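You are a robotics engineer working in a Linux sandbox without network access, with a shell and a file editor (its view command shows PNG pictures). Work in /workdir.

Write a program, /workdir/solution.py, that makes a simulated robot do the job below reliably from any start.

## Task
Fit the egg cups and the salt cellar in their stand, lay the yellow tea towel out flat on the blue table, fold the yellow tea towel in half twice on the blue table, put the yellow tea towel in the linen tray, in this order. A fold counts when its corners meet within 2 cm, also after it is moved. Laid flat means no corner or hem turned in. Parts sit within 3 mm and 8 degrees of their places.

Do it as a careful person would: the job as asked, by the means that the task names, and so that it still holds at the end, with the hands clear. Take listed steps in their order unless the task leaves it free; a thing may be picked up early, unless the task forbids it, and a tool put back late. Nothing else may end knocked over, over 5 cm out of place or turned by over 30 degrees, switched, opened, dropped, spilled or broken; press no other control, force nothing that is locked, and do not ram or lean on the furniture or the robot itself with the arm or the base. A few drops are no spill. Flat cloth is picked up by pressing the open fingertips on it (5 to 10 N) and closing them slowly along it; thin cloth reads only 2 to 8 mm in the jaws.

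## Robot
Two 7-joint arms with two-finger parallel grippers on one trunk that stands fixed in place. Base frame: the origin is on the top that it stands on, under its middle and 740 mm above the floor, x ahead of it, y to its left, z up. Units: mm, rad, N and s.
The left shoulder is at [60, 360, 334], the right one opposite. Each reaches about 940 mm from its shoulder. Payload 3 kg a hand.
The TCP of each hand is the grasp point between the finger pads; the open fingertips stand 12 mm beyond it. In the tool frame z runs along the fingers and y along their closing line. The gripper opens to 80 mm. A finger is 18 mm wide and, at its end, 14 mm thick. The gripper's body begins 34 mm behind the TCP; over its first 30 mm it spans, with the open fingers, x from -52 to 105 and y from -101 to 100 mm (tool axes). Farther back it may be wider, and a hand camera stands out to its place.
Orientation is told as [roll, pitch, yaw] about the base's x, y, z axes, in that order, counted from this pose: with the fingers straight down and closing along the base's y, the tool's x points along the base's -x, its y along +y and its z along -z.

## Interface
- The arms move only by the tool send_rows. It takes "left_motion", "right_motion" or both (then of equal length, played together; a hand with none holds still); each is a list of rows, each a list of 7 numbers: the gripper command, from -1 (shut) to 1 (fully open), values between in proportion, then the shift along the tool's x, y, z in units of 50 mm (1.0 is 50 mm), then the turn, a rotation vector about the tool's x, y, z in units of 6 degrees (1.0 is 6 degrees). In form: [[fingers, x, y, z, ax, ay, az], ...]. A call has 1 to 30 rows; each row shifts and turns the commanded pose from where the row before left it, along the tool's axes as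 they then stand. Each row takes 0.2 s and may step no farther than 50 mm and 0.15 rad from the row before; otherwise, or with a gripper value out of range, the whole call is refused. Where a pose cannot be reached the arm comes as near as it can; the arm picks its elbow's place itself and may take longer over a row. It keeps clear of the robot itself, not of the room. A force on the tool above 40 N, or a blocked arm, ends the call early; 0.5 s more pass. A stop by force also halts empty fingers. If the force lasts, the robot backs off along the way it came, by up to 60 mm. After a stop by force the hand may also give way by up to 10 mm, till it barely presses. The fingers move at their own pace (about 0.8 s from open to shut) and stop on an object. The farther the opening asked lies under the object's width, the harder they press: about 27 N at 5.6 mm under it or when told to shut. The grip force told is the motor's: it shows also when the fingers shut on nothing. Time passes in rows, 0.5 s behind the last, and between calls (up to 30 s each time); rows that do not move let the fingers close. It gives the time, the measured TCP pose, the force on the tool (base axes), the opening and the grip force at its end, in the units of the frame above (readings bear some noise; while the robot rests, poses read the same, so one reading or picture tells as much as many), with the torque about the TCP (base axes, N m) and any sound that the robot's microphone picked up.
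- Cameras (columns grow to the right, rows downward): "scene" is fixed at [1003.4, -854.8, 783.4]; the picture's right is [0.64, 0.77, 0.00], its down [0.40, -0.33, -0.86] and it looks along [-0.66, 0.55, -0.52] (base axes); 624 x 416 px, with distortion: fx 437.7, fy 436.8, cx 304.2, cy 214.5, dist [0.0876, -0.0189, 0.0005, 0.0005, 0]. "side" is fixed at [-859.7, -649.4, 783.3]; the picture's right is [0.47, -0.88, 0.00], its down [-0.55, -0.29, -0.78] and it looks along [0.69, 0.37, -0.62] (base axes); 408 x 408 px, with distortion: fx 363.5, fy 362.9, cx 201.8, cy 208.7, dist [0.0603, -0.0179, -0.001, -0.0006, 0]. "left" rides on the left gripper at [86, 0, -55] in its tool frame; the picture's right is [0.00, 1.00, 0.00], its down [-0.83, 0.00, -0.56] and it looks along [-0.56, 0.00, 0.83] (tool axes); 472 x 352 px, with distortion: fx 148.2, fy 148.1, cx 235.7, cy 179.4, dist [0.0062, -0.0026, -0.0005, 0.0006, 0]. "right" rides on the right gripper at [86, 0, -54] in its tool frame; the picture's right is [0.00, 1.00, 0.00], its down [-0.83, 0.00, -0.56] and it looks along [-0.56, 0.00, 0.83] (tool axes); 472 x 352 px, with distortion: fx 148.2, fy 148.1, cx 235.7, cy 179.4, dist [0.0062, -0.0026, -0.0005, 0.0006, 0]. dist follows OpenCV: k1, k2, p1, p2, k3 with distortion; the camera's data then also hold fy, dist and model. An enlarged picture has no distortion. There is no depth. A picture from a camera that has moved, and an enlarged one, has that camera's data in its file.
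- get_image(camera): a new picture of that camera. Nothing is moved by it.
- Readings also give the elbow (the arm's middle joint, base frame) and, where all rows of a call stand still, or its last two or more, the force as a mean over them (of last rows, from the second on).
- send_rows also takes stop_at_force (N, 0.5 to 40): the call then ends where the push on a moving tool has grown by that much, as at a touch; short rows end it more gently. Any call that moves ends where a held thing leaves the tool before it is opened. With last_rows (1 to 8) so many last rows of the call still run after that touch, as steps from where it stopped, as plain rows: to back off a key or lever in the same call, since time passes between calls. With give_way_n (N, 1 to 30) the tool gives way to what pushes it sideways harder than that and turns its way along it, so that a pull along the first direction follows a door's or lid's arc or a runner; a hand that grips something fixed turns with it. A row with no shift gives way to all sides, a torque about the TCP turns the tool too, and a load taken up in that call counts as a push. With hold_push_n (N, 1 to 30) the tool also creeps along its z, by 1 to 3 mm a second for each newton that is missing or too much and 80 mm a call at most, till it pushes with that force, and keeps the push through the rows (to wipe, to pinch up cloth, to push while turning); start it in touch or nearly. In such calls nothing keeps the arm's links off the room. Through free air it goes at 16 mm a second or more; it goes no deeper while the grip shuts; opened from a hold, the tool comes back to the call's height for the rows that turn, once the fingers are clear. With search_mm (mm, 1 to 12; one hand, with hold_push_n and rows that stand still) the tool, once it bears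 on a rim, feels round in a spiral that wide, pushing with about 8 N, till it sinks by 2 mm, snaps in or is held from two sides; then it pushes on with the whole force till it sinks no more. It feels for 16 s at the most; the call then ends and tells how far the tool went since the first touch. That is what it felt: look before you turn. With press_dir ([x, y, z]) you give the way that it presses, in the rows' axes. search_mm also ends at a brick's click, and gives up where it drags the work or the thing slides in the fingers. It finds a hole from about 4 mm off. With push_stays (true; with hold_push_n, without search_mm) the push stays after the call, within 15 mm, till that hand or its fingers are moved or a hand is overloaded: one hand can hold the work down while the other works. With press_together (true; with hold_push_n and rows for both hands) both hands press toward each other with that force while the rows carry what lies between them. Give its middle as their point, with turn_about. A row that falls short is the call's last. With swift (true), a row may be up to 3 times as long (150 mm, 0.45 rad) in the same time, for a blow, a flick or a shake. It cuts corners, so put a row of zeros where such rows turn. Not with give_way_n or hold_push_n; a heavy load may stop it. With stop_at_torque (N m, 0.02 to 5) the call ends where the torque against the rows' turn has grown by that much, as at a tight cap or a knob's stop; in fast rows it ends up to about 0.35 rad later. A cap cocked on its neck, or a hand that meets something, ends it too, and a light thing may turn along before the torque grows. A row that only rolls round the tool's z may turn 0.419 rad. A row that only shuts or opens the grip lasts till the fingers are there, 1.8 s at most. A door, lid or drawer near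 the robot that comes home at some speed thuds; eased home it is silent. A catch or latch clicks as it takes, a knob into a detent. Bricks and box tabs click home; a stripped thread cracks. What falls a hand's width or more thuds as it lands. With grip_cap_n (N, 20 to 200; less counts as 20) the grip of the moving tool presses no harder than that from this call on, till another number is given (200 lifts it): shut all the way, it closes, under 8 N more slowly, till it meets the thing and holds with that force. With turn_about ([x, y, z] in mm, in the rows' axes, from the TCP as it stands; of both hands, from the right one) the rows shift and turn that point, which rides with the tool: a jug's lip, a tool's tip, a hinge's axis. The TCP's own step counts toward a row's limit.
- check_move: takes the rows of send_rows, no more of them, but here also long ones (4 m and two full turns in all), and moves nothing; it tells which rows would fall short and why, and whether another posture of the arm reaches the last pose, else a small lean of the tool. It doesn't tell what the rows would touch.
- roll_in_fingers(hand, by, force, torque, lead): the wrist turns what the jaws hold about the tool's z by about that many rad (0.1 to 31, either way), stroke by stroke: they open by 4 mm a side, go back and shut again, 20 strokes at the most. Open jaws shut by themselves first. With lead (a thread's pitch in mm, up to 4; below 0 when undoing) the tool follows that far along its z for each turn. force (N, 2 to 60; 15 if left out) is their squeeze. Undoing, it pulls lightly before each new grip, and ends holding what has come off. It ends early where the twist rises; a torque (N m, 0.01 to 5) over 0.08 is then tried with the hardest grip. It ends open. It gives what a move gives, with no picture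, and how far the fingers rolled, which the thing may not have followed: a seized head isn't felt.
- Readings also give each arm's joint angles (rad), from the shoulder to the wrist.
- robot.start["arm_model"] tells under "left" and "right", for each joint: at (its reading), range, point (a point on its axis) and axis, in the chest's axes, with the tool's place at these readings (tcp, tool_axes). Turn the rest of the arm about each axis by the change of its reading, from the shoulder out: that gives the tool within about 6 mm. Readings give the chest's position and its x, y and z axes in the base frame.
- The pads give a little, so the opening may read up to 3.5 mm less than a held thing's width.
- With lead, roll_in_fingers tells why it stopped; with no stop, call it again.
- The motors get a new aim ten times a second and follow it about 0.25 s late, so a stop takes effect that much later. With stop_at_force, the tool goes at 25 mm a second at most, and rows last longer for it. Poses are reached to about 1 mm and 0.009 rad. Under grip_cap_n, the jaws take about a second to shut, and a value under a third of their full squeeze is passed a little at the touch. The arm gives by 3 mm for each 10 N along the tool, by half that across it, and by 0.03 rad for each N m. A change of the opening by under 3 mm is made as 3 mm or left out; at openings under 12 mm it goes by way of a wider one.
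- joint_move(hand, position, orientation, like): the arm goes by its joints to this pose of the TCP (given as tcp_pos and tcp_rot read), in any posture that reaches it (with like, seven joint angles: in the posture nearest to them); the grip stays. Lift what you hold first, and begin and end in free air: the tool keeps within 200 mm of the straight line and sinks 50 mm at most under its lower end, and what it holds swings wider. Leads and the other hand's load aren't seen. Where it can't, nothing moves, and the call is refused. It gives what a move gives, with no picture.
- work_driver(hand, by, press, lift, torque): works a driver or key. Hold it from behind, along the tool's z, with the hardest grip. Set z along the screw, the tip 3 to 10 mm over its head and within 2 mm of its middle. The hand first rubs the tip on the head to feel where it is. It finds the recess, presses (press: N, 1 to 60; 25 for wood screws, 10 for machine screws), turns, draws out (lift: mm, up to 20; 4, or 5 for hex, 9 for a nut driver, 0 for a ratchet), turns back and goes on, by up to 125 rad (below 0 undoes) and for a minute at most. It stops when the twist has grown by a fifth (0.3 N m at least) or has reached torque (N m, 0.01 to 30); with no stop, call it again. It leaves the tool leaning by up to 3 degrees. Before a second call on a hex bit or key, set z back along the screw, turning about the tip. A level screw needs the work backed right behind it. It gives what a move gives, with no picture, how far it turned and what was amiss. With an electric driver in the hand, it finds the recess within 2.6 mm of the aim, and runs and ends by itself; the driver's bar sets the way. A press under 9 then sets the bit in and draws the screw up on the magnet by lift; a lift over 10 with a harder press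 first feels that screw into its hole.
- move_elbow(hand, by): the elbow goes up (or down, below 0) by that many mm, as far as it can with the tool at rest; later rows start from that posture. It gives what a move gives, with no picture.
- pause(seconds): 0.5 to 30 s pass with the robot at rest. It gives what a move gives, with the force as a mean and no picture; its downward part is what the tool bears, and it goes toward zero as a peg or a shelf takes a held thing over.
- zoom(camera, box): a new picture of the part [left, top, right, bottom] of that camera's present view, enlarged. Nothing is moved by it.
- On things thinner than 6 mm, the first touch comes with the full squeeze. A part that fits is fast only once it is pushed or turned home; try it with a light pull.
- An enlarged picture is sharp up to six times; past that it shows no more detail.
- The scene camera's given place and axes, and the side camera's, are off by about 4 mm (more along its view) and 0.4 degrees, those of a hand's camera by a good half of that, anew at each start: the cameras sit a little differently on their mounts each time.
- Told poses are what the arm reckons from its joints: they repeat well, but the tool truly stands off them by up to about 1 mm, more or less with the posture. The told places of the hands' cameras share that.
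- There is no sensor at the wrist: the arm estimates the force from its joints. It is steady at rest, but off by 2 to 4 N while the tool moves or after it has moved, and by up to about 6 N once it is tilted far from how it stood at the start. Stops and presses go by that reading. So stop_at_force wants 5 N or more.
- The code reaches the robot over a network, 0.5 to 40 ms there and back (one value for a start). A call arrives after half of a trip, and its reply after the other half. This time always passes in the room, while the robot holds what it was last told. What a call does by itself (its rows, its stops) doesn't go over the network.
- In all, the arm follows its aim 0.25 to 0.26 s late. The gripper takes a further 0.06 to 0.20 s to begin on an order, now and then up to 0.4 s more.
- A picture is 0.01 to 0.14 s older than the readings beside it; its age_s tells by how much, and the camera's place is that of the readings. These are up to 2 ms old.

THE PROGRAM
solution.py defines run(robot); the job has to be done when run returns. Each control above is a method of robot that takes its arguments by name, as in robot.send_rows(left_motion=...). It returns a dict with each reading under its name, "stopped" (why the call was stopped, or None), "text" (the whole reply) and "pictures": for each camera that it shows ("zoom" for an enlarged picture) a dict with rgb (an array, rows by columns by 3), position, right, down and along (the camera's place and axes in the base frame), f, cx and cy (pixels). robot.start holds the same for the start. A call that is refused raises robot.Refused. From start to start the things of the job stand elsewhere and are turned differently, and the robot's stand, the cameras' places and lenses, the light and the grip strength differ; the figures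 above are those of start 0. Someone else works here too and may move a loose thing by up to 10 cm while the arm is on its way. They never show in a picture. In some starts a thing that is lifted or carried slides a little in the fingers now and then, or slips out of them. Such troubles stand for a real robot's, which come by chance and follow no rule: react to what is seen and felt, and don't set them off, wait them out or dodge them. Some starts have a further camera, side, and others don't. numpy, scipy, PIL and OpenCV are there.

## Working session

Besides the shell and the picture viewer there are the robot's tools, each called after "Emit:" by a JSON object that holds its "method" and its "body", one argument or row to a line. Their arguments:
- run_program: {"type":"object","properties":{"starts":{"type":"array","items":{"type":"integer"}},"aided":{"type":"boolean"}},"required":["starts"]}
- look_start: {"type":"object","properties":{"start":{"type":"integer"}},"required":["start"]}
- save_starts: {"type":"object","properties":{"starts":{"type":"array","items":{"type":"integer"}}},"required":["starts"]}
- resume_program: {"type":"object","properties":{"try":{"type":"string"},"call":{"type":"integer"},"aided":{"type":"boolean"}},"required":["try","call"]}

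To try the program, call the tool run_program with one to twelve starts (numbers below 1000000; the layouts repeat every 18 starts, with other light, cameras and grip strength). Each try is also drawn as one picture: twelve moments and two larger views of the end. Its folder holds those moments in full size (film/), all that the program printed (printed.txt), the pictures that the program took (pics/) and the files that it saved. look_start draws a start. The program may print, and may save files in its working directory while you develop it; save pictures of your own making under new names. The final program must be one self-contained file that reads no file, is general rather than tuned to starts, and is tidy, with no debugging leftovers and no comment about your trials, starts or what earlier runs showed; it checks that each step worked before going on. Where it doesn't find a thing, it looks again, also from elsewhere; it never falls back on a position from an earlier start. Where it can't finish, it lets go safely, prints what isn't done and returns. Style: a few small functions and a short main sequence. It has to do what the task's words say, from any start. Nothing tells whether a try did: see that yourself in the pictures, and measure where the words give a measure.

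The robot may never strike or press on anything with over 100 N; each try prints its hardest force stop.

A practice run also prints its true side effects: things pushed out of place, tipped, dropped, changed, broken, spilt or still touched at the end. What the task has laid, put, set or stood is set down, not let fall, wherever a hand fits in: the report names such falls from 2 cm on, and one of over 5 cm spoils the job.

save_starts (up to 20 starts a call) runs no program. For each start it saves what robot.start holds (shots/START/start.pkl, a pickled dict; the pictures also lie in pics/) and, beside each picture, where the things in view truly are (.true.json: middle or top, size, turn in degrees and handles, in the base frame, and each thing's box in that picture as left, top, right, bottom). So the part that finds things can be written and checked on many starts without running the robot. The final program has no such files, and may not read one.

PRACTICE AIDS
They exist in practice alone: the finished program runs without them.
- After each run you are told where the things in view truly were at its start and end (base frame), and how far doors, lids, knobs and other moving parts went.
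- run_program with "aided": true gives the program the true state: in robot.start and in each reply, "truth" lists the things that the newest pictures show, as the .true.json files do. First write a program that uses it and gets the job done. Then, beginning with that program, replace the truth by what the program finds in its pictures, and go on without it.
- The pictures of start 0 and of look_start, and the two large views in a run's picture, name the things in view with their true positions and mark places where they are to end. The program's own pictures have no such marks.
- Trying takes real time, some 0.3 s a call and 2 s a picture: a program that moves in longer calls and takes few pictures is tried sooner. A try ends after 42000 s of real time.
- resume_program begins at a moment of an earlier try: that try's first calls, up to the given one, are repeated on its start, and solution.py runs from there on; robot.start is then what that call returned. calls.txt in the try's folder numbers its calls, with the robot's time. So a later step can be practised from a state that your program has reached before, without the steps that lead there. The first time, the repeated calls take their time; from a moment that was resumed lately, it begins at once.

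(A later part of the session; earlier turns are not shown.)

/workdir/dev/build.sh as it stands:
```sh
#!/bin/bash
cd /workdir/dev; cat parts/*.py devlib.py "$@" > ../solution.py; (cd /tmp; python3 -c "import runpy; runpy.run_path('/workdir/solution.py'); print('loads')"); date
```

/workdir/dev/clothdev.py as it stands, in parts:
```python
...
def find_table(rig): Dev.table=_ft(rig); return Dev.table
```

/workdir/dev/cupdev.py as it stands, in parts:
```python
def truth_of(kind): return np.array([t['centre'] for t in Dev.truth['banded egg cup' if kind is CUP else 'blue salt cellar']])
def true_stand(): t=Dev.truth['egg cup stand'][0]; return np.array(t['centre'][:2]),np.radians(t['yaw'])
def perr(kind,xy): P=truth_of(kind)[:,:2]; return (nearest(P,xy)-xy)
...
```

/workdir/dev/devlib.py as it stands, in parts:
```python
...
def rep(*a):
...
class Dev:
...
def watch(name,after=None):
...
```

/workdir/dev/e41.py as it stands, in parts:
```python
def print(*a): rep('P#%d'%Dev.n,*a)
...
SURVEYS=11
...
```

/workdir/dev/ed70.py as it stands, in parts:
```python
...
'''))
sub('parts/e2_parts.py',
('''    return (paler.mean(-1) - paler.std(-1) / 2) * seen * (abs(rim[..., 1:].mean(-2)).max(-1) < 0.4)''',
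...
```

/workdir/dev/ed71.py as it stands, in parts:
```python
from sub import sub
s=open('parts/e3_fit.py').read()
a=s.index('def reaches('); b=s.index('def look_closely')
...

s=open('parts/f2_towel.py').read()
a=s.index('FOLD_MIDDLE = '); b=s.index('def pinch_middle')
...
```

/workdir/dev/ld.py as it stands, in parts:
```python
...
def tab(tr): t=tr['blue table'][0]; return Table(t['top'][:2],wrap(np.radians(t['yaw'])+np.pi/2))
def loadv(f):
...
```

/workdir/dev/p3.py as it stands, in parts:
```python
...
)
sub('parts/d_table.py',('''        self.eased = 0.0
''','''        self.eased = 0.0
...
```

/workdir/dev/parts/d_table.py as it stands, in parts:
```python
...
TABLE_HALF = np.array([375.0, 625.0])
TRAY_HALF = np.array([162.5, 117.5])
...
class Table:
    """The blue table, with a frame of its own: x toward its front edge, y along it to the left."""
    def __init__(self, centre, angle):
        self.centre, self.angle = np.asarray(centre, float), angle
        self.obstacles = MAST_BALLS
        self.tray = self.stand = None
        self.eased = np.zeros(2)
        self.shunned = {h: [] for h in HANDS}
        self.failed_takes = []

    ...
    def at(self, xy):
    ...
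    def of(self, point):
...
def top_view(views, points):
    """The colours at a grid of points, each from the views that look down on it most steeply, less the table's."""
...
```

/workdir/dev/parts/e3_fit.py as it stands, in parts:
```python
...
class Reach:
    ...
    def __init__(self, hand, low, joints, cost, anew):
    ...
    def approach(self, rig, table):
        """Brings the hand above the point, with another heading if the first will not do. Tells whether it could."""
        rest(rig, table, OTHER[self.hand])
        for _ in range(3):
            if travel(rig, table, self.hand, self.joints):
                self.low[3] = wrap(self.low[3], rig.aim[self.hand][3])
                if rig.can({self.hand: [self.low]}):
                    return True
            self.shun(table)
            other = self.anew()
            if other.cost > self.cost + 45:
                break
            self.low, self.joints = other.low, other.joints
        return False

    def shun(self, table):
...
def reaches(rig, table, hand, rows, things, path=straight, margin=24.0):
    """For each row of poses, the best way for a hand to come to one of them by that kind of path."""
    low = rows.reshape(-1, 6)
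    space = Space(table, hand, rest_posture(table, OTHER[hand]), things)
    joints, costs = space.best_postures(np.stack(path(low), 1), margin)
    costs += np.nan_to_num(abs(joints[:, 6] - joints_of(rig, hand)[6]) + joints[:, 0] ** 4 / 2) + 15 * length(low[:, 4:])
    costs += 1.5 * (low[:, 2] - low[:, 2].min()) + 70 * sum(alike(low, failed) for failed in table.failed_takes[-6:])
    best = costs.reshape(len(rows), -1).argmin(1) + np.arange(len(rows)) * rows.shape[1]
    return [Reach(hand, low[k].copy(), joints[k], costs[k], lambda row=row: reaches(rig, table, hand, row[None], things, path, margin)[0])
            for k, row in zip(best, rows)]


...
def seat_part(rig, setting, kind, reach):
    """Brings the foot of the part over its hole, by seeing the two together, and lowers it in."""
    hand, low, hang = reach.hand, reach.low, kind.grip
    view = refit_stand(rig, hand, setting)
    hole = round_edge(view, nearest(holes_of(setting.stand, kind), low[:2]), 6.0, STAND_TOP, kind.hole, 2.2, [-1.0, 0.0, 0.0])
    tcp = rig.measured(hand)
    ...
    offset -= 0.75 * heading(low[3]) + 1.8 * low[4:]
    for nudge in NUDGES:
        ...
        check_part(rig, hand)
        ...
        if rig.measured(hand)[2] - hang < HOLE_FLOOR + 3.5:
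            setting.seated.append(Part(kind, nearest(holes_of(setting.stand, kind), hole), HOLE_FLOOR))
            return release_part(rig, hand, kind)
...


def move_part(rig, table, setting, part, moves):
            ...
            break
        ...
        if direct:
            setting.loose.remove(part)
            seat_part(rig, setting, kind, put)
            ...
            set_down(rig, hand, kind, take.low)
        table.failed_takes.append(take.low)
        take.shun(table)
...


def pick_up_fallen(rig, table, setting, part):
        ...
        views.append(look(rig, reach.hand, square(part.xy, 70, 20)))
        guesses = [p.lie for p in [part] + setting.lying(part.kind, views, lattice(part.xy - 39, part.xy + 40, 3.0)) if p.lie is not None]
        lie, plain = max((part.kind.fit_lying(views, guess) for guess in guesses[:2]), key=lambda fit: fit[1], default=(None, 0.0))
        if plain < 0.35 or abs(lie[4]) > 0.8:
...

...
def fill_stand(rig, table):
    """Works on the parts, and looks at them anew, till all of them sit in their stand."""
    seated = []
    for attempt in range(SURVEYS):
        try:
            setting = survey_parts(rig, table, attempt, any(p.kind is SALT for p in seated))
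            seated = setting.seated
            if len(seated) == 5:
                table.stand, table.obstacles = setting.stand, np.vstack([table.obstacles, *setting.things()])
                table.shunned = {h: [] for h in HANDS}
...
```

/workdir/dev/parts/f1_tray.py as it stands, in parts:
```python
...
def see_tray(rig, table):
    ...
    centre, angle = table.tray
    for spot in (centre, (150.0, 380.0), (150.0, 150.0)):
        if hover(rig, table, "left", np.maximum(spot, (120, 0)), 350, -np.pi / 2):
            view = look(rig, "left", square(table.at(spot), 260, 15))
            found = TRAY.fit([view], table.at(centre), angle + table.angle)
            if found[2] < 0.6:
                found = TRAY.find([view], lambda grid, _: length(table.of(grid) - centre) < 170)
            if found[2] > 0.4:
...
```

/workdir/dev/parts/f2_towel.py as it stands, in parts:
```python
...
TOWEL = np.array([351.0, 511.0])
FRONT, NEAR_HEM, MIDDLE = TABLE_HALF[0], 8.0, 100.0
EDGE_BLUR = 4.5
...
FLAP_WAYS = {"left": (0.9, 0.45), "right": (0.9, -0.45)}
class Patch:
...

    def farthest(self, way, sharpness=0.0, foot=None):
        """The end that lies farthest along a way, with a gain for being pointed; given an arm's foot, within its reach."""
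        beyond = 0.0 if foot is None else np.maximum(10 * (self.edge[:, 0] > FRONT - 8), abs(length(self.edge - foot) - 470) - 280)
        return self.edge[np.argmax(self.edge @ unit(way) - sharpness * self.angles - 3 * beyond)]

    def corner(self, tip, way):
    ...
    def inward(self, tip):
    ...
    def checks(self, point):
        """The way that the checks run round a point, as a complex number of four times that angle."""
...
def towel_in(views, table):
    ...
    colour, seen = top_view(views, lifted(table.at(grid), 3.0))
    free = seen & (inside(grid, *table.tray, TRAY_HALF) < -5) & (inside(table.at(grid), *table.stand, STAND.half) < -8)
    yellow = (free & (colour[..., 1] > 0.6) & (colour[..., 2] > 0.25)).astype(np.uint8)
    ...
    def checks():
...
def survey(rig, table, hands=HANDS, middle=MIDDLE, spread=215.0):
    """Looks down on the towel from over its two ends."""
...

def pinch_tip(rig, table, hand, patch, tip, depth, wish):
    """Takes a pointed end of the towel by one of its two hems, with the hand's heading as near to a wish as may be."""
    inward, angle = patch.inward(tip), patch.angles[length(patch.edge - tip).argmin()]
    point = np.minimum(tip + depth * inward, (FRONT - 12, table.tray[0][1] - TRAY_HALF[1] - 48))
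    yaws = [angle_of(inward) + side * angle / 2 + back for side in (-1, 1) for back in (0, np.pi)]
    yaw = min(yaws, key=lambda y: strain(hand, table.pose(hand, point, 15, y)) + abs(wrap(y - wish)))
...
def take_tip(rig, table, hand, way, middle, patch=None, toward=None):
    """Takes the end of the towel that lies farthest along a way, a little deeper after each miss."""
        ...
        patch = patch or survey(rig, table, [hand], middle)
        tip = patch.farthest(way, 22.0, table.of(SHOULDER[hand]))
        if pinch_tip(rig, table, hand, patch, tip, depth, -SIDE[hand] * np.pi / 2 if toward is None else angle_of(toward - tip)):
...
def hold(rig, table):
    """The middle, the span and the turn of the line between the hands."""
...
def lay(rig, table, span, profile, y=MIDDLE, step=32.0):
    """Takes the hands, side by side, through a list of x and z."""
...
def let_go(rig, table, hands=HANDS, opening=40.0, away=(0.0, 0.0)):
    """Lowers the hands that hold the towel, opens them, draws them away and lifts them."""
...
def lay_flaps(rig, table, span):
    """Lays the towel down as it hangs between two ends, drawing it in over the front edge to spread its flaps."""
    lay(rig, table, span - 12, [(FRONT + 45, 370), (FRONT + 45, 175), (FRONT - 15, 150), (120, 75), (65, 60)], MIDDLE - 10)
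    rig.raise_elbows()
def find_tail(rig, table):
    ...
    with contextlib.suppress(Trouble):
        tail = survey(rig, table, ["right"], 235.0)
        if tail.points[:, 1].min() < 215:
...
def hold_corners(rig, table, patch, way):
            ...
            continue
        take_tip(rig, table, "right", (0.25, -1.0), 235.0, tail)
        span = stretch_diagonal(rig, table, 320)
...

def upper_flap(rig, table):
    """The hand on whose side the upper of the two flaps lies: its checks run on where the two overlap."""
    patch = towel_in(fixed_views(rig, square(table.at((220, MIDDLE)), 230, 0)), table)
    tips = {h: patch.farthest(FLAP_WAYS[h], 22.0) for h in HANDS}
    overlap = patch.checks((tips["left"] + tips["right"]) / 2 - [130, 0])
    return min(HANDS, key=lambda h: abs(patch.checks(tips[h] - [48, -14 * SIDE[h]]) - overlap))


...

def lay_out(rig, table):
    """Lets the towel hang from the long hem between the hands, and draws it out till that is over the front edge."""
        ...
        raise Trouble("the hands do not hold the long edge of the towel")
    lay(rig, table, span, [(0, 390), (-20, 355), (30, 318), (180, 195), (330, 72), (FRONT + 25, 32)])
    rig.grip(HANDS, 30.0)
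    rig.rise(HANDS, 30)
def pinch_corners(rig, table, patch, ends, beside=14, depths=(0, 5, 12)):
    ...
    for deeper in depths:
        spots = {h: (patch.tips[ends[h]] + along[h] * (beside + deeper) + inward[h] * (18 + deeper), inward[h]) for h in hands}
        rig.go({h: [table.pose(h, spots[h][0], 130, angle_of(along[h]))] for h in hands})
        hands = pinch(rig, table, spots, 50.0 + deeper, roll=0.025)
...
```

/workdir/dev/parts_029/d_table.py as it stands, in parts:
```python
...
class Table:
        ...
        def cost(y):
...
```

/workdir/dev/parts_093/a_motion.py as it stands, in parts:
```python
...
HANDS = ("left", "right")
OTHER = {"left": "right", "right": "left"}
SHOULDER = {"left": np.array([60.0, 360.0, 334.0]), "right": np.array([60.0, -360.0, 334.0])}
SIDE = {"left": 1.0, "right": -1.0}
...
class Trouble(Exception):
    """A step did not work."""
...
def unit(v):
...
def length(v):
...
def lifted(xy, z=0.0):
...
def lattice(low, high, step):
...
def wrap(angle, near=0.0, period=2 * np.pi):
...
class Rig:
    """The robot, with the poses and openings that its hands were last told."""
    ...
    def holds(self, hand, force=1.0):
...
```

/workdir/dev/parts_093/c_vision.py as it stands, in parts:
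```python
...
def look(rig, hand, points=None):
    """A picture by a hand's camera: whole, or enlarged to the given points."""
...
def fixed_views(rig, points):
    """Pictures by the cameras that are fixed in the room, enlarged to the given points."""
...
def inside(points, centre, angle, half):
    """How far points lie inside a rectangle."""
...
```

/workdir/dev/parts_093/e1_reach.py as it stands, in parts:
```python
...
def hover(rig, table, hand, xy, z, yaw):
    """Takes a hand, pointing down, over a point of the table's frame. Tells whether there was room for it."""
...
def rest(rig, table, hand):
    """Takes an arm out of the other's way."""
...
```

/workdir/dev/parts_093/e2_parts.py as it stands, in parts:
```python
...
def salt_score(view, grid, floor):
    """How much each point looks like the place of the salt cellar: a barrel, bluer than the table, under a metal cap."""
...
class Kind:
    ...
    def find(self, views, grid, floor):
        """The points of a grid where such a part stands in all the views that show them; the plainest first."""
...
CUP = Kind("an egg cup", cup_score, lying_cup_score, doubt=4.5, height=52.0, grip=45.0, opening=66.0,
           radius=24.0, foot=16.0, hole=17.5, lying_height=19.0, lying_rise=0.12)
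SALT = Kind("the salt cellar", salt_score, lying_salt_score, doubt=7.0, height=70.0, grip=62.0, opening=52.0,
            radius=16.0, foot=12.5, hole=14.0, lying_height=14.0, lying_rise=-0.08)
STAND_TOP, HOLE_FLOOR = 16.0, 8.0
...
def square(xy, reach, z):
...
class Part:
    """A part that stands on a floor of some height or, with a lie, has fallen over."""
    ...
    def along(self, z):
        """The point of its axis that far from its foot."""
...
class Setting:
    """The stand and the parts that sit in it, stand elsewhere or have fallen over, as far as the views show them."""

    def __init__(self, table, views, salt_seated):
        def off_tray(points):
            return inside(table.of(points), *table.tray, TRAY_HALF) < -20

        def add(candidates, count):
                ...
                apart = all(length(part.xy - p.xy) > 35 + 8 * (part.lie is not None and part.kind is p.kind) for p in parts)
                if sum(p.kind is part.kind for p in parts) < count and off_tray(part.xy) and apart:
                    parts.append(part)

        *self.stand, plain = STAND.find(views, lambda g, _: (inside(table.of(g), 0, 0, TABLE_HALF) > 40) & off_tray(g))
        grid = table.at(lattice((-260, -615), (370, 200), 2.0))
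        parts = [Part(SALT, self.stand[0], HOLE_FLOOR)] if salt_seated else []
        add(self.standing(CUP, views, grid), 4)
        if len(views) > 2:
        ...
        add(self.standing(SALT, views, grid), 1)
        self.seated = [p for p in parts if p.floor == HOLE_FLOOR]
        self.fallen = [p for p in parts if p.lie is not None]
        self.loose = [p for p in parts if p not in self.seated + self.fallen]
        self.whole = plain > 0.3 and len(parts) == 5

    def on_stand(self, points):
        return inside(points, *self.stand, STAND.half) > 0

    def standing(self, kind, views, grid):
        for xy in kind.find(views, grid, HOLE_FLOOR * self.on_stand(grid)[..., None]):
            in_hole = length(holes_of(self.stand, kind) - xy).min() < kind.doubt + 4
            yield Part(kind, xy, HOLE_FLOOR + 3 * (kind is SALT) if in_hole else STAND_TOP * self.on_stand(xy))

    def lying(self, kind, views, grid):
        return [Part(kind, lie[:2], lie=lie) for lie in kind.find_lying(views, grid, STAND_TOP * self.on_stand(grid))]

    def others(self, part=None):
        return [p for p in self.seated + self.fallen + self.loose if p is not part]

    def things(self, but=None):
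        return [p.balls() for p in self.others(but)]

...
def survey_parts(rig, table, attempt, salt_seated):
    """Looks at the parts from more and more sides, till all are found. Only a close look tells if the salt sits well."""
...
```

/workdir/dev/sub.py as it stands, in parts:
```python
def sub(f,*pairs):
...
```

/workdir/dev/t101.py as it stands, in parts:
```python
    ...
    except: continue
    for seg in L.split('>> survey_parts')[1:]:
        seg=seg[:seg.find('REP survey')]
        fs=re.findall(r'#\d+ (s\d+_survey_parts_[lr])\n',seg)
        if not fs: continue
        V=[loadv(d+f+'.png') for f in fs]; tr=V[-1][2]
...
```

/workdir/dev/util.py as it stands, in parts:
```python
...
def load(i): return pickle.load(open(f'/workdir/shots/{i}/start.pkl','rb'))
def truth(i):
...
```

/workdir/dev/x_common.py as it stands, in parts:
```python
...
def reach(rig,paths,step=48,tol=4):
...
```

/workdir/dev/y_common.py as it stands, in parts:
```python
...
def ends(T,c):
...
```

```bash
cd /workdir/dev; cp -r parts parts_094; cat > ed1.py <<'E'
from sub import sub
sub('parts/f2_towel.py',
('''    def farthest(self, way, sharpness=0.0, foot=None):
        """The end that lies farthest along a way, with a gain for being pointed; given an arm's foot, within its reach."""
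        beyond = 0.0 if foot is None else np.maximum(10 * (self.edge[:, 0] > FRONT - 8), abs(length(self.edge - foot) - 470) - 280)
        return self.edge[np.argmax(self.edge @ unit(way) - sharpness * self.angles - 3 * beyond)]
''','''    def farthest(self, way, sharpness=0.0, costs=0.0):
        """The point of the edge that lies farthest along a way, with a gain for being pointed, and less its cost."""
        return self.edge[np.argmax(self.edge @ unit(way) - sharpness * self.angles - costs)]
'''),
('''(inside(grid, *table.tray, TRAY_HALF) < -5) &''','''(inside(grid, *table.tray, TRAY_HALF + (18, 5)) < 0) &'''),
('''def pinch_tip(rig, table, hand, patch, tip, depth, wish):''','''def on_bare_table(table, point):
    """The nearest point at which the fingers are clear of the front edge and of the tray."""
    return np.minimum(point, (FRONT - 12, table.tray[0][1] - TRAY_HALF[1] - 48))


def out_of_reach(table, hand, points):
    """By how much points are too near to an arm or too far from it, or too near to the stand or the front edge."""
    from_foot, from_stand = [length(points - table.of(point)) for point in (SHOULDER[hand], table.stand[0])]
    return np.max([abs(from_foot - 470) - 280, 190 - from_stand, 10 * (points[:, 0] > FRONT - 8)], axis=0)


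def pinch_tip(rig, table, hand, patch, tip, depth, wish):'''),
('''    point = np.minimum(tip + depth * inward, (FRONT - 12, table.tray[0][1] - TRAY_HALF[1] - 48))
''','''    point = on_bare_table(table, tip + depth * inward)
'''),
('''patch.farthest(way, 22.0, table.of(SHOULDER[hand]))''','''patch.farthest(way, 22.0, 3 * out_of_reach(table, hand, patch.edge))'''),
('''        spots = {h: (patch.tips[ends[h]] + along[h] * (beside + deeper) + inward[h] * (18 + deeper), inward[h]) for h in hands}
''','''        points = {h: patch.tips[ends[h]] + along[h] * (beside + deeper) + inward[h] * (18 + deeper) for h in hands}
        spots = {h: (on_bare_table(table, points[h]), inward[h]) for h in hands}
'''),
('''def upper_flap(rig, table):
    """The hand on whose side the upper of the two flaps lies: its checks run on where the two overlap."""
    patch = towel_in(fixed_views(rig, square(table.at((220, MIDDLE)), 230, 0)), table)
    tips = {h: patch.farthest(FLAP_WAYS[h], 22.0) for h in HANDS}
    overlap = patch.checks((tips["left"] + tips["right"]) / 2 - [130, 0])
    return min(HANDS, key=lambda h: abs(patch.checks(tips[h] - [48, -14 * SIDE[h]]) - overlap))
''','''def upper_flap(patch):
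    """The side of the upper of the two flaps: its checks run on where the two overlap, and it is seldom much shorter."""
    tips = {h: patch.farthest(FLAP_WAYS[h], 22.0) for h in HANDS}
    overlap = patch.checks((tips["left"] + tips["right"]) / 2 - [130, 0])
    lengths = {h: patch.points[SIDE[h] * (patch.points[:, 1] - FLAPS_MIDDLE) > 70, 0].max(initial=0) for h in HANDS}
    return min(HANDS, key=lambda h: abs(patch.checks(tips[h] - [48, -14 * SIDE[h]]) - overlap) - lengths[h] / 78)


def choose_flap(rig, table):
    """The hand that is to take its flap. If the arms hide the flaps, the right hand lets go to look at them."""
    field = lifted(table.at(lattice((130, FLAPS_MIDDLE - 110), (330, FLAPS_MIDDLE + 111), 10.0)))
    views = fixed_views(rig, square(table.at((220, MIDDLE)), 230, 0))
    if top_view(views, field)[1].mean() > 0.9:
        return upper_flap(towel_in(views, table))
    let_go(rig, table, ["right"])
    if upper_flap(survey(rig, table, ["right"], MIDDLE + 200)) == "right":
        return "right"
    take_tip(rig, table, "right", (-0.2, -1.0), MIDDLE, toward=table.of(rig.aim["left"]))
    return "left"
'''),
('''(65, 60)], MIDDLE - 10)''','''(65, 60)], FLAPS_MIDDLE)'''),
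('''FRONT, NEAR_HEM, MIDDLE = TABLE_HALF[0], 8.0, 100.0''','''FRONT, NEAR_HEM, MIDDLE, FLAPS_MIDDLE = TABLE_HALF[0], 8.0, 100.0, 90.0'''),
('''    lay(rig, table, span, [(0, 390), (-20, 355), (30, 318), (180, 195), (330, 72), (FRONT + 25, 32)])
''','''    lay(rig, table, span, [(0, 390), (-20, 355), (30, 318), (245, 142)])
    if trailing_area(rig, table) < 6000:
        raise Trouble("the towel hangs twisted")
    lay(rig, table, span, [(330, 72), (FRONT + 25, 32)])
'''),
('''def lay_out(rig, table):''','''def trailing_area(rig, table):
    """How much of the towel the hands see lying on the table, well behind them."""
    patch = towel_in([look(rig, h) for h in HANDS], table)
    return patch.area * (patch.points[:, 0] < hold(rig, table)[0][0] - 85).mean()


def lay_out(rig, table):'''),
)
sub('parts/f1_tray.py',
('''    for spot in (centre, (150.0, 380.0), (150.0, 150.0)):''','''    for spot, reach in ((centre, 170), ((150.0, 380.0), 240), ((150.0, 150.0), 240)):'''),
('''square(table.at(spot), 260, 15))''','''square(table.at(spot), 90 + reach, 15))'''),
('''length(table.of(grid) - centre) < 170)''','''length(table.of(grid) - spot) < reach)'''))
sub('parts/e2_parts.py',
('''    def __init__(self, table, views, salt_seated):
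        def off_tray(points):
            return inside(table.of(points), *table.tray, TRAY_HALF) < -20
''','''    def __init__(self, table, views, salt_seated):
        def on_table(points):
            return (inside(table.of(points), 0, 0, TABLE_HALF) > 5) & (inside(table.of(points), *table.tray, TRAY_HALF) < -20)
'''),
('''< count and off_tray(part.xy) and apart:''','''< count and (on_table(part.xy) or self.on_stand(part.xy)) and apart:'''),
('''STAND.find(views, lambda g, _: (inside(table.of(g), 0, 0, TABLE_HALF) > 40) & off_tray(g))
        grid = table.at(lattice((-260, -615), (370, 200), 2.0))
        parts = [Part(SALT, self.stand[0], HOLE_FLOOR)] if salt_seated else []
''','''STAND.find(views, lambda points, _: on_table(points))
        grid = table.at(lattice((-260, -625), (400, 200), 2.0))
        self.parts = parts = [Part(SALT, self.stand[0], HOLE_FLOOR)] if salt_seated and not self.lacks_salt(views) else []
'''),
('''        self.seated = [p for p in parts if p.floor == HOLE_FLOOR]
        self.fallen = [p for p in parts if p.lie is not None]
        self.loose = [p for p in parts if p not in self.seated + self.fallen]
        self.whole = plain > 0.3 and len(parts) == 5
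''','''        self.whole = plain > 0.3 and len(parts) == 5

    @property
    def seated(self):
        return [p for p in self.parts if p.floor == HOLE_FLOOR]

    @property
    def fallen(self):
        return [p for p in self.parts if p.lie is not None]

    @property
    def loose(self):
        return [p for p in self.parts if p.floor != HOLE_FLOOR and p.lie is None]

    def lacks_salt(self, views):
        scores = np.array([salt_score(view, lattice(self.stand[0] - 8, self.stand[0] + 9, 1.0), HOLE_FLOOR) for view in views])
        return np.isfinite(scores).any() and np.nanmax(scores) < -0.42
'''),
('''        return [p for p in self.seated + self.fallen + self.loose if p is not part]''','''        return [p for p in self.parts if p is not part]'''))
sub('parts/e3_fit.py',
('''                    return True
            self.shun(table)
''','''                    return True
                table.failed_poses.append(self.low)
            self.shun(table)
'''),
('''table.failed_takes[-6:]''','''table.failed_poses[-10:]'''),
('''table.failed_takes.append''','''table.failed_poses.append'''),
('''setting.seated.append(Part''','''setting.parts.append(Part'''),
('''setting.loose.remove(part)''','''setting.parts.remove(part)'''),
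('''        guesses = [p.lie for p in [part] + setting.lying(part.kind, views, lattice(part.xy - 39, part.xy + 40, 3.0)) if p.lie is not None]
''','''        grid = lattice(part.xy - 39, part.xy + 40, 1.5)
        for cup in setting.standing(CUP, views, grid):
            if part.kind is CUP and all(length(cup.xy - p.xy) > 25 for p in setting.others(part)):
                part.xy, part.floor, part.lie = cup.xy, cup.floor, None
                return False
        guesses = [p.lie for p in [part] + setting.lying(part.kind, views, grid[::2, ::2]) if p.lie is not None]
'''),
('''    seated = []
    for attempt in range(SURVEYS):
        try:
            setting = survey_parts(rig, table, attempt, any(p.kind is SALT for p in seated))
            seated = setting.seated
            if len(seated) == 5:
''','''    setting = None
    for attempt in range(SURVEYS):
        try:
            setting = survey_parts(rig, table, attempt, setting and any(p.kind is SALT for p in setting.seated))
            if len(setting.seated) == 5:
'''))
sub('parts/d_table.py',('self.failed_takes = []','self.failed_poses = []'))
E
python3 ed1.py; grep -n "failed_takes\|upper_flap" parts/*.py *dev.py e41.py e30.py m1.py mock.py; cat m1.py; sed -n 1,80p mock.py | cut -c1-200
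```

```text
parts/f2_towel.py:380:def upper_flap(patch):
parts/f2_towel.py:393:        return upper_flap(towel_in(views, table))
parts/f2_towel.py:395:    if upper_flap(survey(rig, table, ["right"], MIDDLE + 200)) == "right":
parts/f2_towel.py:500:        fresh = upper_flap(rig, table)
clothdev.py:35:for n in 'fetch_towel hold_corners upper_flap lay_out_by_flap pinch_corners pinch_middle take_right_edge hang_over_edge grip_edge fold_once fold_again drop_towel'.split(): watch(n)
m1.py:11:        rest(rig,T,'left'); fetch_towel(rig,T); survey(rig,T); hold_corners(rig,T,p,(1,.25)); lay_out_by_flap(rig,T,upper_flap(rig,T)); survey(rig,T); relay_by_diagonal(rig,T,p,'left'); survey(rig,T); relay_by_diagonal(rig,T,p,'right'); survey(rig,T)
def see_tray(rig,T): hover(rig,T,'left',np.maximum(T.tray[0],(120,0)),350,-np.pi/2)
def P(c,s,a=0):
    g=lattice((-160,-330),(374,560),2.); return Patch(g,inside(g,np.array(c),a,np.array(s)/2)>0,np.zeros(g.shape[:2]+(3,)))
@guarded
def run(robot):
    global towel_on_table
    rig=Rig(robot); T=find_table(rig); T.stand=true_stand(); home=np.r_[T.tray]; rep(S(home*[1,1,57.3])); rest(rig,T,'left')
    slide_tray(rig,T,TRAY_ASIDE); towel_on_table=lambda *a: P((190,100),(350,505)); p=survey(rig,T)
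    if VAR:
        globals()["towel_in"]=lambda *a: p; globals()["stretch"]=lambda rig,T,m: m
        rest(rig,T,'left'); fetch_towel(rig,T); survey(rig,T); hold_corners(rig,T,p,(1,.25)); lay_out_by_flap(rig,T,upper_flap(rig,T)); survey(rig,T); relay_by_diagonal(rig,T,p,'left'); survey(rig,T); relay_by_diagonal(rig,T,p,'right'); survey(rig,T)
        pinch_corners(rig,T,p,FAR_CORNER,31); lay_out(rig,T); pinch_corners(rig,T,survey(rig,T),NEAR_CORNER,31); lay_out(rig,T); survey(rig,T)
    check_cameras(rig,T); stroke(rig,T,P((265,100),(350,505)),NEAR_CORNER,30,NEAR_HEM); survey(rig,T); stroke(rig,T,p,FAR_CORNER,6); stroke(rig,T,p,NEAR_CORNER,6); survey(rig,T)
    y=max(T.of(holes_of(T.stand,CUP))[:,1].max()+292,-10); rep('y',y); T.obstacles=np.vstack([T.obstacles]+[Part(CUP,h,8.).balls() for h in holes_of(T.stand,CUP)])
    towel_on_table=lambda *a: P((255,y+15),(256,355),.11); p=fold_once(rig,T,p)
    towel_on_table=lambda *a: P((243,y+103),(256,180),.11); p=fold_again(rig,T,p); draw_to_edge(rig,T,p); towel_on_table=lambda *a: P((280,y+105),(256,180),.13)
    load_tray(rig,T); slide_tray(rig,T,(160.,280.,home[2]),home); rest(rig,T,'left')
import sys,os,shutil,pickle,numpy as np,cv2
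sys.path.insert(0,'/workdir/dev'); import util
from scipy.spatial.transform import Rotation as R
i=int(sys.argv[1]); d='/tmp/mock_start%d'%i; shutil.rmtree(d,ignore_errors=True); os.makedirs(d); os.chdir(d)
G={}; exec(compile(open('/workdir/solution.py').read(),'solution.py','exec'),G)
class Robot:
    class Refused(Exception): pass
    def __init__(s):
        s.start=util.load(i%18); s.truth=s.start['truth']=util.truth(i%18); s.st={k:v for k,v in s.start.items() if k not in('pictures','arm_model')}; s.st['text']=''; s.st['stopped']=None
        t=[x for x in s.truth if x['name']=='blue table'][0]; s.T=G['Table'](t['top'][:2],G['wrap'](np.radians(t['yaw'])+np.pi/2)); s.worst=0
    def ax(s,h): return R.from_euler('xyz',s.st[h+'_tcp_rot']).as_matrix()@G['DOWN']
    def put(s,h,p,A):
        s.st[h+'_tcp_pos']=list(p); s.st[h+'_tcp_rot']=list(R.from_matrix(A@G['DOWN']).as_euler('xyz'))
        lean=G['unit'](A[:2,2])*np.arctan2(np.hypot(*A[:2,2]),-A[2,2]); tw=G['axes_of'](G['pose']((0,0),0,0,lean)).T@A; P=np.r_[p,np.arctan2(tw[0,1],tw[0,0]),lean]
        Q=G['postures'](h,P,np.linspace(-3.6,2.05,400)); Q=Q[((Q>G['JOINT_LOW'])&(Q<G['JOINT_HIGH'])).all(1)]
        if not len(Q): print('UNREACHABLE',G['Dev'].n,G['Dev'].tag,h,s.T.of(p).round(),P[2:].round(2)); return
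        q=Q[np.argmin(((Q-s.st[h+'_joint angles'])**2).sum(1)+.02*Q[:,2]**2)]; s.st[h+'_joint angles']=list(q); s.st[h+'_elbow']=list(G['arm_balls'](h,q)[5:7,:3].mean(0))
    def send_rows(s,**k):
        n=0
        for j in range(30):
            for h in G['HANDS']:
                rows=k.get(h+'_motion',[]); assert len(rows)<=30; n=max(n,len(rows))
                if j<len(rows):
                    r=rows[j]; A=s.ax(h); assert np.linalg.norm(r[1:4])<=1.0001 and np.linalg.norm(r[4:])*np.radians(6)<=.1501 and abs(r[0])<=1,r
                    s.put(h,s.st[h+'_tcp_pos']+A@r[1:4]*50,A@R.from_rotvec(np.array(r[4:])*np.radians(6)).as_matrix()); s.st[h+'_width']=max(2.5,(r[0]+1)*40); s.st[h+'_grip_force']=25.*(r[0]==-1)
            if j<n:
                g=G['gap'](*[G['arm_balls'](h,s.st[h+'_joint angles']) for h in G['HANDS']]); m=min(G['gap'](G['arm_balls'](h,s.st[h+'_joint angles']),G['MAST_BALLS']) for h in G['HANDS'])
                if min(g,m)<10 and j%3==0: 
                    a,b=[G['arm_balls'](h,s.st[h+'_joint angles']) for h in G['HANDS']]; D=np.linalg.norm(a[:,None,:3]-b[None,:,:3],axis=-1)-a[:,None,3]-b[None,:,3]; u,v=np.unravel_index(D.argmin(),D.
                    print('CLOSE',G['Dev'].n,G['Dev'].tag,int(g),int(m),u,v,*[G['S'](np.r_[s.T.of(x),x[2]]) for x in(a[u],b[v],s.st['left_tcp_pos'],s.st['right_tcp_pos'])],np.round(s.st['left_joint an
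        s.st['t']=round(s.st['t']+.2*n+.5,1); return dict(s.st)
    def joint_move(s,hand,position,orientation,like=None):
        s.st[hand+"_joint angles"]=like
        s.put(hand,np.array(position),R.from_euler("xyz",orientation).as_matrix()@G["DOWN"]); s.st[hand+"_joint angles"]=like; return dict(s.st)
    def move_elbow(s,**k): return dict(s.st)
    pause=move_elbow
    def check_move(s,**k): return {'text':'ok'}
    def zoom(s,camera,box): return {'pictures':{'zoom':s.get_image(camera)['pictures'][camera]},'truth':s.truth}
    def get_image(s,camera):
        p=dict(s.start['pictures'][camera])
        if camera in G['HANDS']:
            A=s.ax(camera); p['position']=s.st[camera+'_tcp_pos']+A@G['CAMERA_PLACE']; p['right'],p['down'],p['along']=G['CAMERA_AXES']@A.T
            x,y=np.meshgrid((np.arange(472)-p['cx'])/p['f'],(np.arange(352)-p['cy'])/p['f']); ray=x[...,None]*p['right']+y[...,None]*p['down']+p['along']
            X=s.T.of(p['position']-ray*p['position'][2]/np.minimum(ray[...,2:],-1e-3)); im=np.zeros((352,472,3),np.uint8); im[:]=(130,150,170); im[X[...,1]<-640]=(220,170,120)
            im[(abs(X-[190,100])<[175,252]).all(-1)|(abs(X-[0,-800])<[70,100]).all(-1)]=(230,200,70); p['rgb']=im
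        return {'pictures':{camera:p},'truth':s.truth}
r=Robot(); G['run'](r); print('t',r.st['t']); os.system('tail -%s rep.txt; grep -A25 Traceback log.txt'%(sys.argv[2] if len(sys.argv)>2 else 5))
```

```bash
cd /workdir/dev; cat > ed2.py <<'E'
from sub import sub
sub('parts/f2_towel.py',
('survey(rig, table, ["right"], MIDDLE + 200)','survey(rig, table, ["right"], FAR_LEFT)'),
('survey(rig, table, ["right"], 235.0)','survey(rig, table, ["right"], FAR_LEFT)'),
('(0.25, -1.0), 235.0, tail)','(0.25, -1.0), FAR_LEFT, tail)'),
('''FRONT, NEAR_HEM, MIDDLE, FLAPS_MIDDLE = TABLE_HALF[0], 8.0, 100.0, 90.0''','''FRONT, NEAR_HEM = TABLE_HALF[0], 8.0
MIDDLE, FLAPS_MIDDLE, FAR_LEFT = 100.0, 90.0, 235.0'''),
('190 - from_stand','175 - from_stand'),
('fresh = upper_flap(rig, table)','fresh = choose_flap(rig, table)'),
('< 6000:','< 3000:'))
sub('clothdev.py',('hold_corners upper_flap','hold_corners choose_flap'))
sub('m1.py',('upper_flap(rig,T)','choose_flap(rig,T)'))
E
python3 ed2.py; cat > t103.py <<'E'
from ld import *
import util,types
for i in range(18):
    for drop in (0,1):
        st=util.load(i); tr=util.truth(i)
        if drop: del st['pictures']['side']
        rig=Rig(types.SimpleNamespace(start=st)); T=find_table(rig)
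        t=[x for x in tr if x['name']=='blue table'][0]; T0=Table(t['top'][:2],wrap(np.radians(t['yaw'])+np.pi/2))
        y=[x for x in tr if x['name']=='linen tray inside']
        print(i,drop,T0.of(T.at([(375,-150),(375,350)])).round().ravel()-[375,-150,375,350],(T.at(T.tray[0])-y[0]['top'][:2]).round() if y else None,T.tray[0].round(),end=' | ' if not drop else '\n')
E
python3 t103.py
```

```text
0 0 [2. 3. 6. 3.] [ 1. -3.] [ 47. 364.] | 0 1 [2. 0. 4. 0.] [ 1. -4.] [ 49. 368.]
1 0 [-1. -1.  0. -1.] [-3. -0.] [ 79. 368.] | 1 1 [1. 0. 3. 0.] [ 7. -3.] [ 86. 373.]
2 0 [ 1. -5. -1. -5.] [ 0. -7.] [152. 464.] | 2 1 [ 1. -5. -3. -5.] [-5. -6.] [149. 465.]
3 0 [ 4. -7.  5. -7.] [-2. -5.] [ 51. 373.] | 3 1 [ 7. -9.  8. -9.] [ -7. -11.] [ 49. 367.]
4 0 [ 5. -1.  6. -1.] [ 2. -1.] [148. 308.] | 4 1 [ 7. -1.  9. -1.] [ 3. -1.] [146. 308.]
5 0 [4. 4. 4. 4.] [-1. -0.] [122. 357.] | 5 1 [ 6. 14.  9. 14.] [0. 2.] [117. 349.]
6 0 [ 0. -2. -2. -3.] [-6. -8.] [137. 436.] | 6 1 [-1. -1. -3. -1.] [-8. -6.] [136. 436.]
7 0 [1. 7. 1. 7.] [-8. -2.] [ 71. 382.] | 7 1 [ 2. 11.  2. 11.] [-3.  5.] [ 68. 388.]
8 0 [ 2. -6.  2. -6.] [ 1. -4.] [104. 305.] | 8 1 [ 3. -8.  2. -8.] [  2. -12.] [105. 300.]
9 0 [ 4.  4. -1.  4.] [-7. -6.] [161. 441.] | 9 1 [ 2. 38. -1. 38.] [-4.  3.] [156. 415.]
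10 0 [4. 1. 4. 1.] [ 4. -3.] [125. 390.] | 10 1 [3. 3. 4. 3.] [ 8. -1.] [126. 392.]
11 0 [ 6. -4.  4. -4.] [ 2. -3.] [130. 402.] | 11 1 [6. 0. 2. 0.] [ 1. -2.] [131. 399.]
12 0 [2. 3. 1. 3.] [ 0. -3.] [111. 301.] | 12 1 [5. 4. 4. 4.] [ 8. -4.] [114. 305.]
13 0 [  0. -11.   0. -11.] [-4. -9.] [153. 344.] | 13 1 [  3. -14.   3. -14.] [-3. -7.] [150. 348.]
14 0 [ 3. -2.  3. -2.] [ 1. -3.] [ 70. 367.] | 14 1 [ 1. -6.  3. -6.] [-5. -9.] [ 71. 361.]
15 0 [ 2. -4.  5. -4.] [-5. -6.] [ 57. 419.] | 15 1 [ 1. -3.  6. -3.] [-5. -6.] [ 55. 418.]
16 0 [ 1. -3.  2. -3.] [-3.  3.] [ 94. 370.] | 16 1 [ 2. -5.  3. -5.] [-3.  2.] [ 93. 371.]
17 0 [0. 0. 2. 0.] [-8.  5.] [152. 383.] | 17 1 [0. 1. 2. 1.] [-14.  12.] [146. 390.]
```

```bash
cd /workdir/dev; ./build.sh cupdev.py clothdev.py m1.py; for s in 26 18 21; do python3 mock.py $s 2 | cut -c1-120 | grep -v fetch_towel | tail -8; done
cat > e42.py <<'E'
NOSIDE=(248,262,255,271); WRONG=(254,258,260,263,267)
watch('trailing_area',lambda r,*a: rep('trail',int(r)))
_cf=choose_flap
def choose_flap(rig,T):
    h=_cf(rig,T); Dev.flaps=getattr(Dev,'flaps',0)+1
    if START in WRONG and Dev.flaps==1 and rig.holds('right'): h=OTHER[h]; rep('WRONG')
    rep('flap',h[0]); return h
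_run2=run
def run(robot):
    if START in NOSIDE: robot.start['pictures'].pop('side'); rep('noside',list(robot.start['pictures']))
    _run2(robot)
E
cat > t104.py <<'E'
from ld import *
import re,time
for d in sorted(glob.glob('/workdir/runs/094_start*/')):
    L=open(d+'log.txt').read(); out=[]
    for seg in L.split('>> survey_parts')[1:]:
        k=seg.find('REP survey'); old=seg[k:seg.find('\n',k)].split('seated')[1]; fs=re.findall(r'#\d+ (s\d+_survey_parts_[lr])\n',seg[:k])
        V=[loadv(d+f+'.png') for f in fs]; tr=V[-1][2]; T=tab(tr); y=tr['linen tray inside'][0]; T.tray=T.of(y['top']),np.radians(y['yaw'])-T.angle+np.pi/2
        s=tr['blue salt cellar'][0]; c=tr['egg cup stand'][0]['centre']
        st=Setting(T,[v[0] for v in V],length(np.subtract(s['centre'],c)[:2])<5 or '234' in d and len(out)>1)
        out.append('%s => %d/%d/%d'%(old,len(st.seated),len(st.loose),len(st.fallen)))
    print(d[-4:],' |'.join(out))
E
python3 t104.py
```

```text
loads
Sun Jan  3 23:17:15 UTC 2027
ptak l2.5/25
tray #557 [103,309,-8]
t 678.6
ptak l2.5/25
tray #559 [44,366,-6]
CLOSE 45  63 -29 0 10 [-280,-58,334] [-138,-105,390] [144,375,386] [13,23,154] [0.1 0.1 -0.0 1.8 0.0 1.2 -2.3] [-0.8 -1.
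CLOSE 45  166 -12 10 13 [80,175,589] [103,-44,469] [170,347,343] [103,-44,227] [0.3 0.2 -0.2 1.8 0.0 1.1 -2.2] [-0.6 -1.
t 702.9
ptak l2.5/25
tray #562 [49,377,-6]
CLOSE 47  7 -42 0 10 [-220,-100,334] [-128,-131,368] [144,364,386] [15,11,154] [-0.1 0.1 0.1 1.8 -0.0 1.2 -2.4] [-0.8 -1
CLOSE 47  89 -56 0 10 [-214,-92,334] [-66,-162,421] [169,336,343] [105,-55,227] [-0.2 0.1 0.3 1.9 -0.0 1.1 -2.3] [-0.8 -
CLOSE 47  177 -30 5 11 [-147,-2,636] [79,-130,507] [195,308,300] [194,-122,300] [-0.2 0.2 0.4 2.0 -0.1 1.0 -2.2] [-0.8 -
t 692.4
188/  0 c3 c3 c4 c7 s3 => 0/5/0 | 5 => 5/0/0
192/  0 c1 c1 c2 c2 s3 => 0/5/0 | 0 c0 c1 c1 c1 s2 => 0/5/0 | 4 s2 => 4/1/0 | 5 => 5/0/0
212/  0 c3 c4 c2 c3 s3 => 0/5/0 | 5 => 5/0/0
234/  0 c1 c2 c1 c1 s4 => 0/5/0 | 0 c1 c2 c3 c1 s1 => 0/5/0 | 4 cL32 => 5/0/0 | 3 c2 cL40 => 4/1/0 | 3 c2 cL40 => 4/1/0 | 4 c2 => 3/2/0 | 5 => 4/0/1
240/  0 c3 c5 c4 c4 s3 => 0/5/0 | 3 c3 s3 => 3/2/0 | 3 s3 cL4 => 3/1/1 | 3 c2 s3 => 3/2/0 | 3 s3 cL9 => 3/1/1 | 3 c1 s4 => 3/2/0 | 3 s1 cL0 => 3/1/1 | 3 s1 cL3 => 3/1/1 | 3 c3 s1 => 3/2/0 | 3 c2 s1 => 3/2/0 | 5 => 5/0/0
247/  0 c3 c2 c3 c4 s3 => 0/5/0 | 5 => 5/0/0
250/  0 c3 c3 c0 c2 s1 => 0/5/0 | 5 => 5/0/0
251/  0 c2 c2 c1 c0 s0 => 0/5/0 | 5 => 5/0/0
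253/  0 c2 c0 c0 c0 s3 => 0/5/0 | 5 => 5/0/0
256/  0 c1 c1 c1 c2 s2 => 0/4/0 | 5 => 5/0/0
257/  0 c2 c1 c1 c0 s1 => 0/5/0 | 2 c482 s1 cL4 => 2/1/2 | 2 s2 cL1 cL18 => 2/1/2 | 2 c2 s2 cL18 => 2/2/1 | 2 c2 s1 cL4 => 2/2/1 | 2 c1 c4 s2 => 2/3/0 | 5 => 5/0/0
261/  0 c1 c3 c2 c2 s1 => 0/5/0 | 5 => 5/0/0
```

```bash
cd /workdir/dev; cat > t105.py <<'E'
from ld import *
d='/workdir/runs/094_start256/'
V=[loadv(f) for f in sorted(glob.glob(d+'s0[12]_survey_parts_?.png'))]; tr=V[-1][2]; T=tab(tr); y=tr['linen tray inside'][0]; T.tray=T.of(y['top']),np.radians(y['yaw'])-T.angle+np.pi/2
st=Setting(T,[v[0] for v in V],False); print(len(V),[(p.kind.name[-3:],T.of(p.xy).round()) for p in st.parts])
for K,n in((CUP,'banded egg cup'),(SALT,'blue salt cellar')):
  for t in tr[n]:
    c=np.array(t['centre'][:2]); print(T.of(c).round(),[np.nanmax(np.r_[-1,K.score(v[0],lattice(c-8,c+8,1.),0.).ravel()]).round(2) for v in V])
E
python3 t105.py; ./build.sh cupdev.py clothdev.py trace.py e41.py e30.py e42.py; cd /tmp; python3 - <<'E'
import runpy,inspect
G=runpy.run_path('/workdir/solution.py')
E
cd /workdir/dev; python3 -m pyflakes ../solution.py 2>&1 | head -5; python3 mock.py 26 6 | cut -c1-200 | tail -8
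```

```text
1 [('cup', array([ 204., -303.])), ('cup', array([  86., -339.])), ('cup', array([ 148., -207.])), ('lar', array([ 337., -308.]))]
[ 150. -205.] [np.float32(0.85)]
[ 205. -303.] [np.float32(0.82)]
[  -2. -434.] [np.float32(0.49)]
[  87. -340.] [np.float32(0.75)]
[ 339. -306.] [np.float32(0.88)]
loads
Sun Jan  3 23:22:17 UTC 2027
python3.13: No module named pyflakes
Still running in the background as job /tmp/bash_jobs.1000/fee8db5c3583 (pid 13665).
```

```bash
kill -- -$(cat /tmp/bash_jobs.1000/fee8db5c3583/pid); cd /workdir/dev; cat > m2.py <<'E'
def fill_stand(rig,T): T.stand=true_stand(); rest(rig,T,'left')
def see_tray(rig,T): hover(rig,T,'left',np.maximum(T.tray[0],(120,0)),350,-np.pi/2); return look(rig,'left')
stretch=lambda rig,T,m: m
ROUNDS=2
E
./build.sh cupdev.py clothdev.py trace.py e41.py e30.py e42.py m2.py; timeout 200 python3 mock.py 248 40 | grep -v CLOSE | cut -c1-160 | tr '\n' ';'; ./build.sh cupdev.py clothdev.py trace.py e41.py e30.py e42.py
```

```text
loads
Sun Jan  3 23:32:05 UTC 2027
noside ['scene', 'right', 'left'];tray #15 [68,371,0];F#20 z[1,1,1,1] off[1045,1086,616,542] tip[2,3,2,2] m4 FLAT;e542 a98;ptip l2.5/25;e616 a102;ptip r2.5/25;e542 a98;ptip r2.5/25;flap l;e1084 a111;ptip l2.5/25;trail 20804;out;F#142 z[1,1,1,1] off[1045,1086,616,542] tip[2,3,2,2] m4 FLAT;pmid l2.5/25 r2.5/25;F#173 z[1,1,1,1] off[1043,1082,616,541] tip[2,2,2,2] m6 FLAT;FOLD1 [110,129];P#173 Beginning again with the towel, because the first fold is not true;intray [31,322,33,323] m81 curl[7,7,8,9] [-164,-178] [178,-144];tray #182 [68,371,0];F#187 z[1,1,1,1] off[1045,1086,616,542] tip[2,3,2,2] m4 FLAT;F#190 z[1,1,1,1] off[1045,1086,616,542] tip[2,3,2,2] m4 FLAT;pmid l2.5/25 r2.5/25;F#221 z[1,1,1,1] off[1043,1082,616,541] tip[2,2,2,2] m6 FLAT;FOLD1 [110,129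];P#221 Beginning again with the towel, because the first fold is not true;tray #237 [68,371,0];P#237 The job is not done: the towel is not folded and in the tray;END #242 0.27 top 75 [276,110,129,189] [276,129,110,189,217,174] t 252;t 252.2;loads
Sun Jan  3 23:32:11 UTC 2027
numpy/_core/fromnumeric.py:3860: RuntimeWarning: Mean of empty slice.
  return _methods._mean(a, axis=axis, dtype=dtype,
numpy/_core/_methods.py:144: RuntimeWarning: invalid value encountered in divide
  ret = ret.dtype.type(ret / rcount)
```

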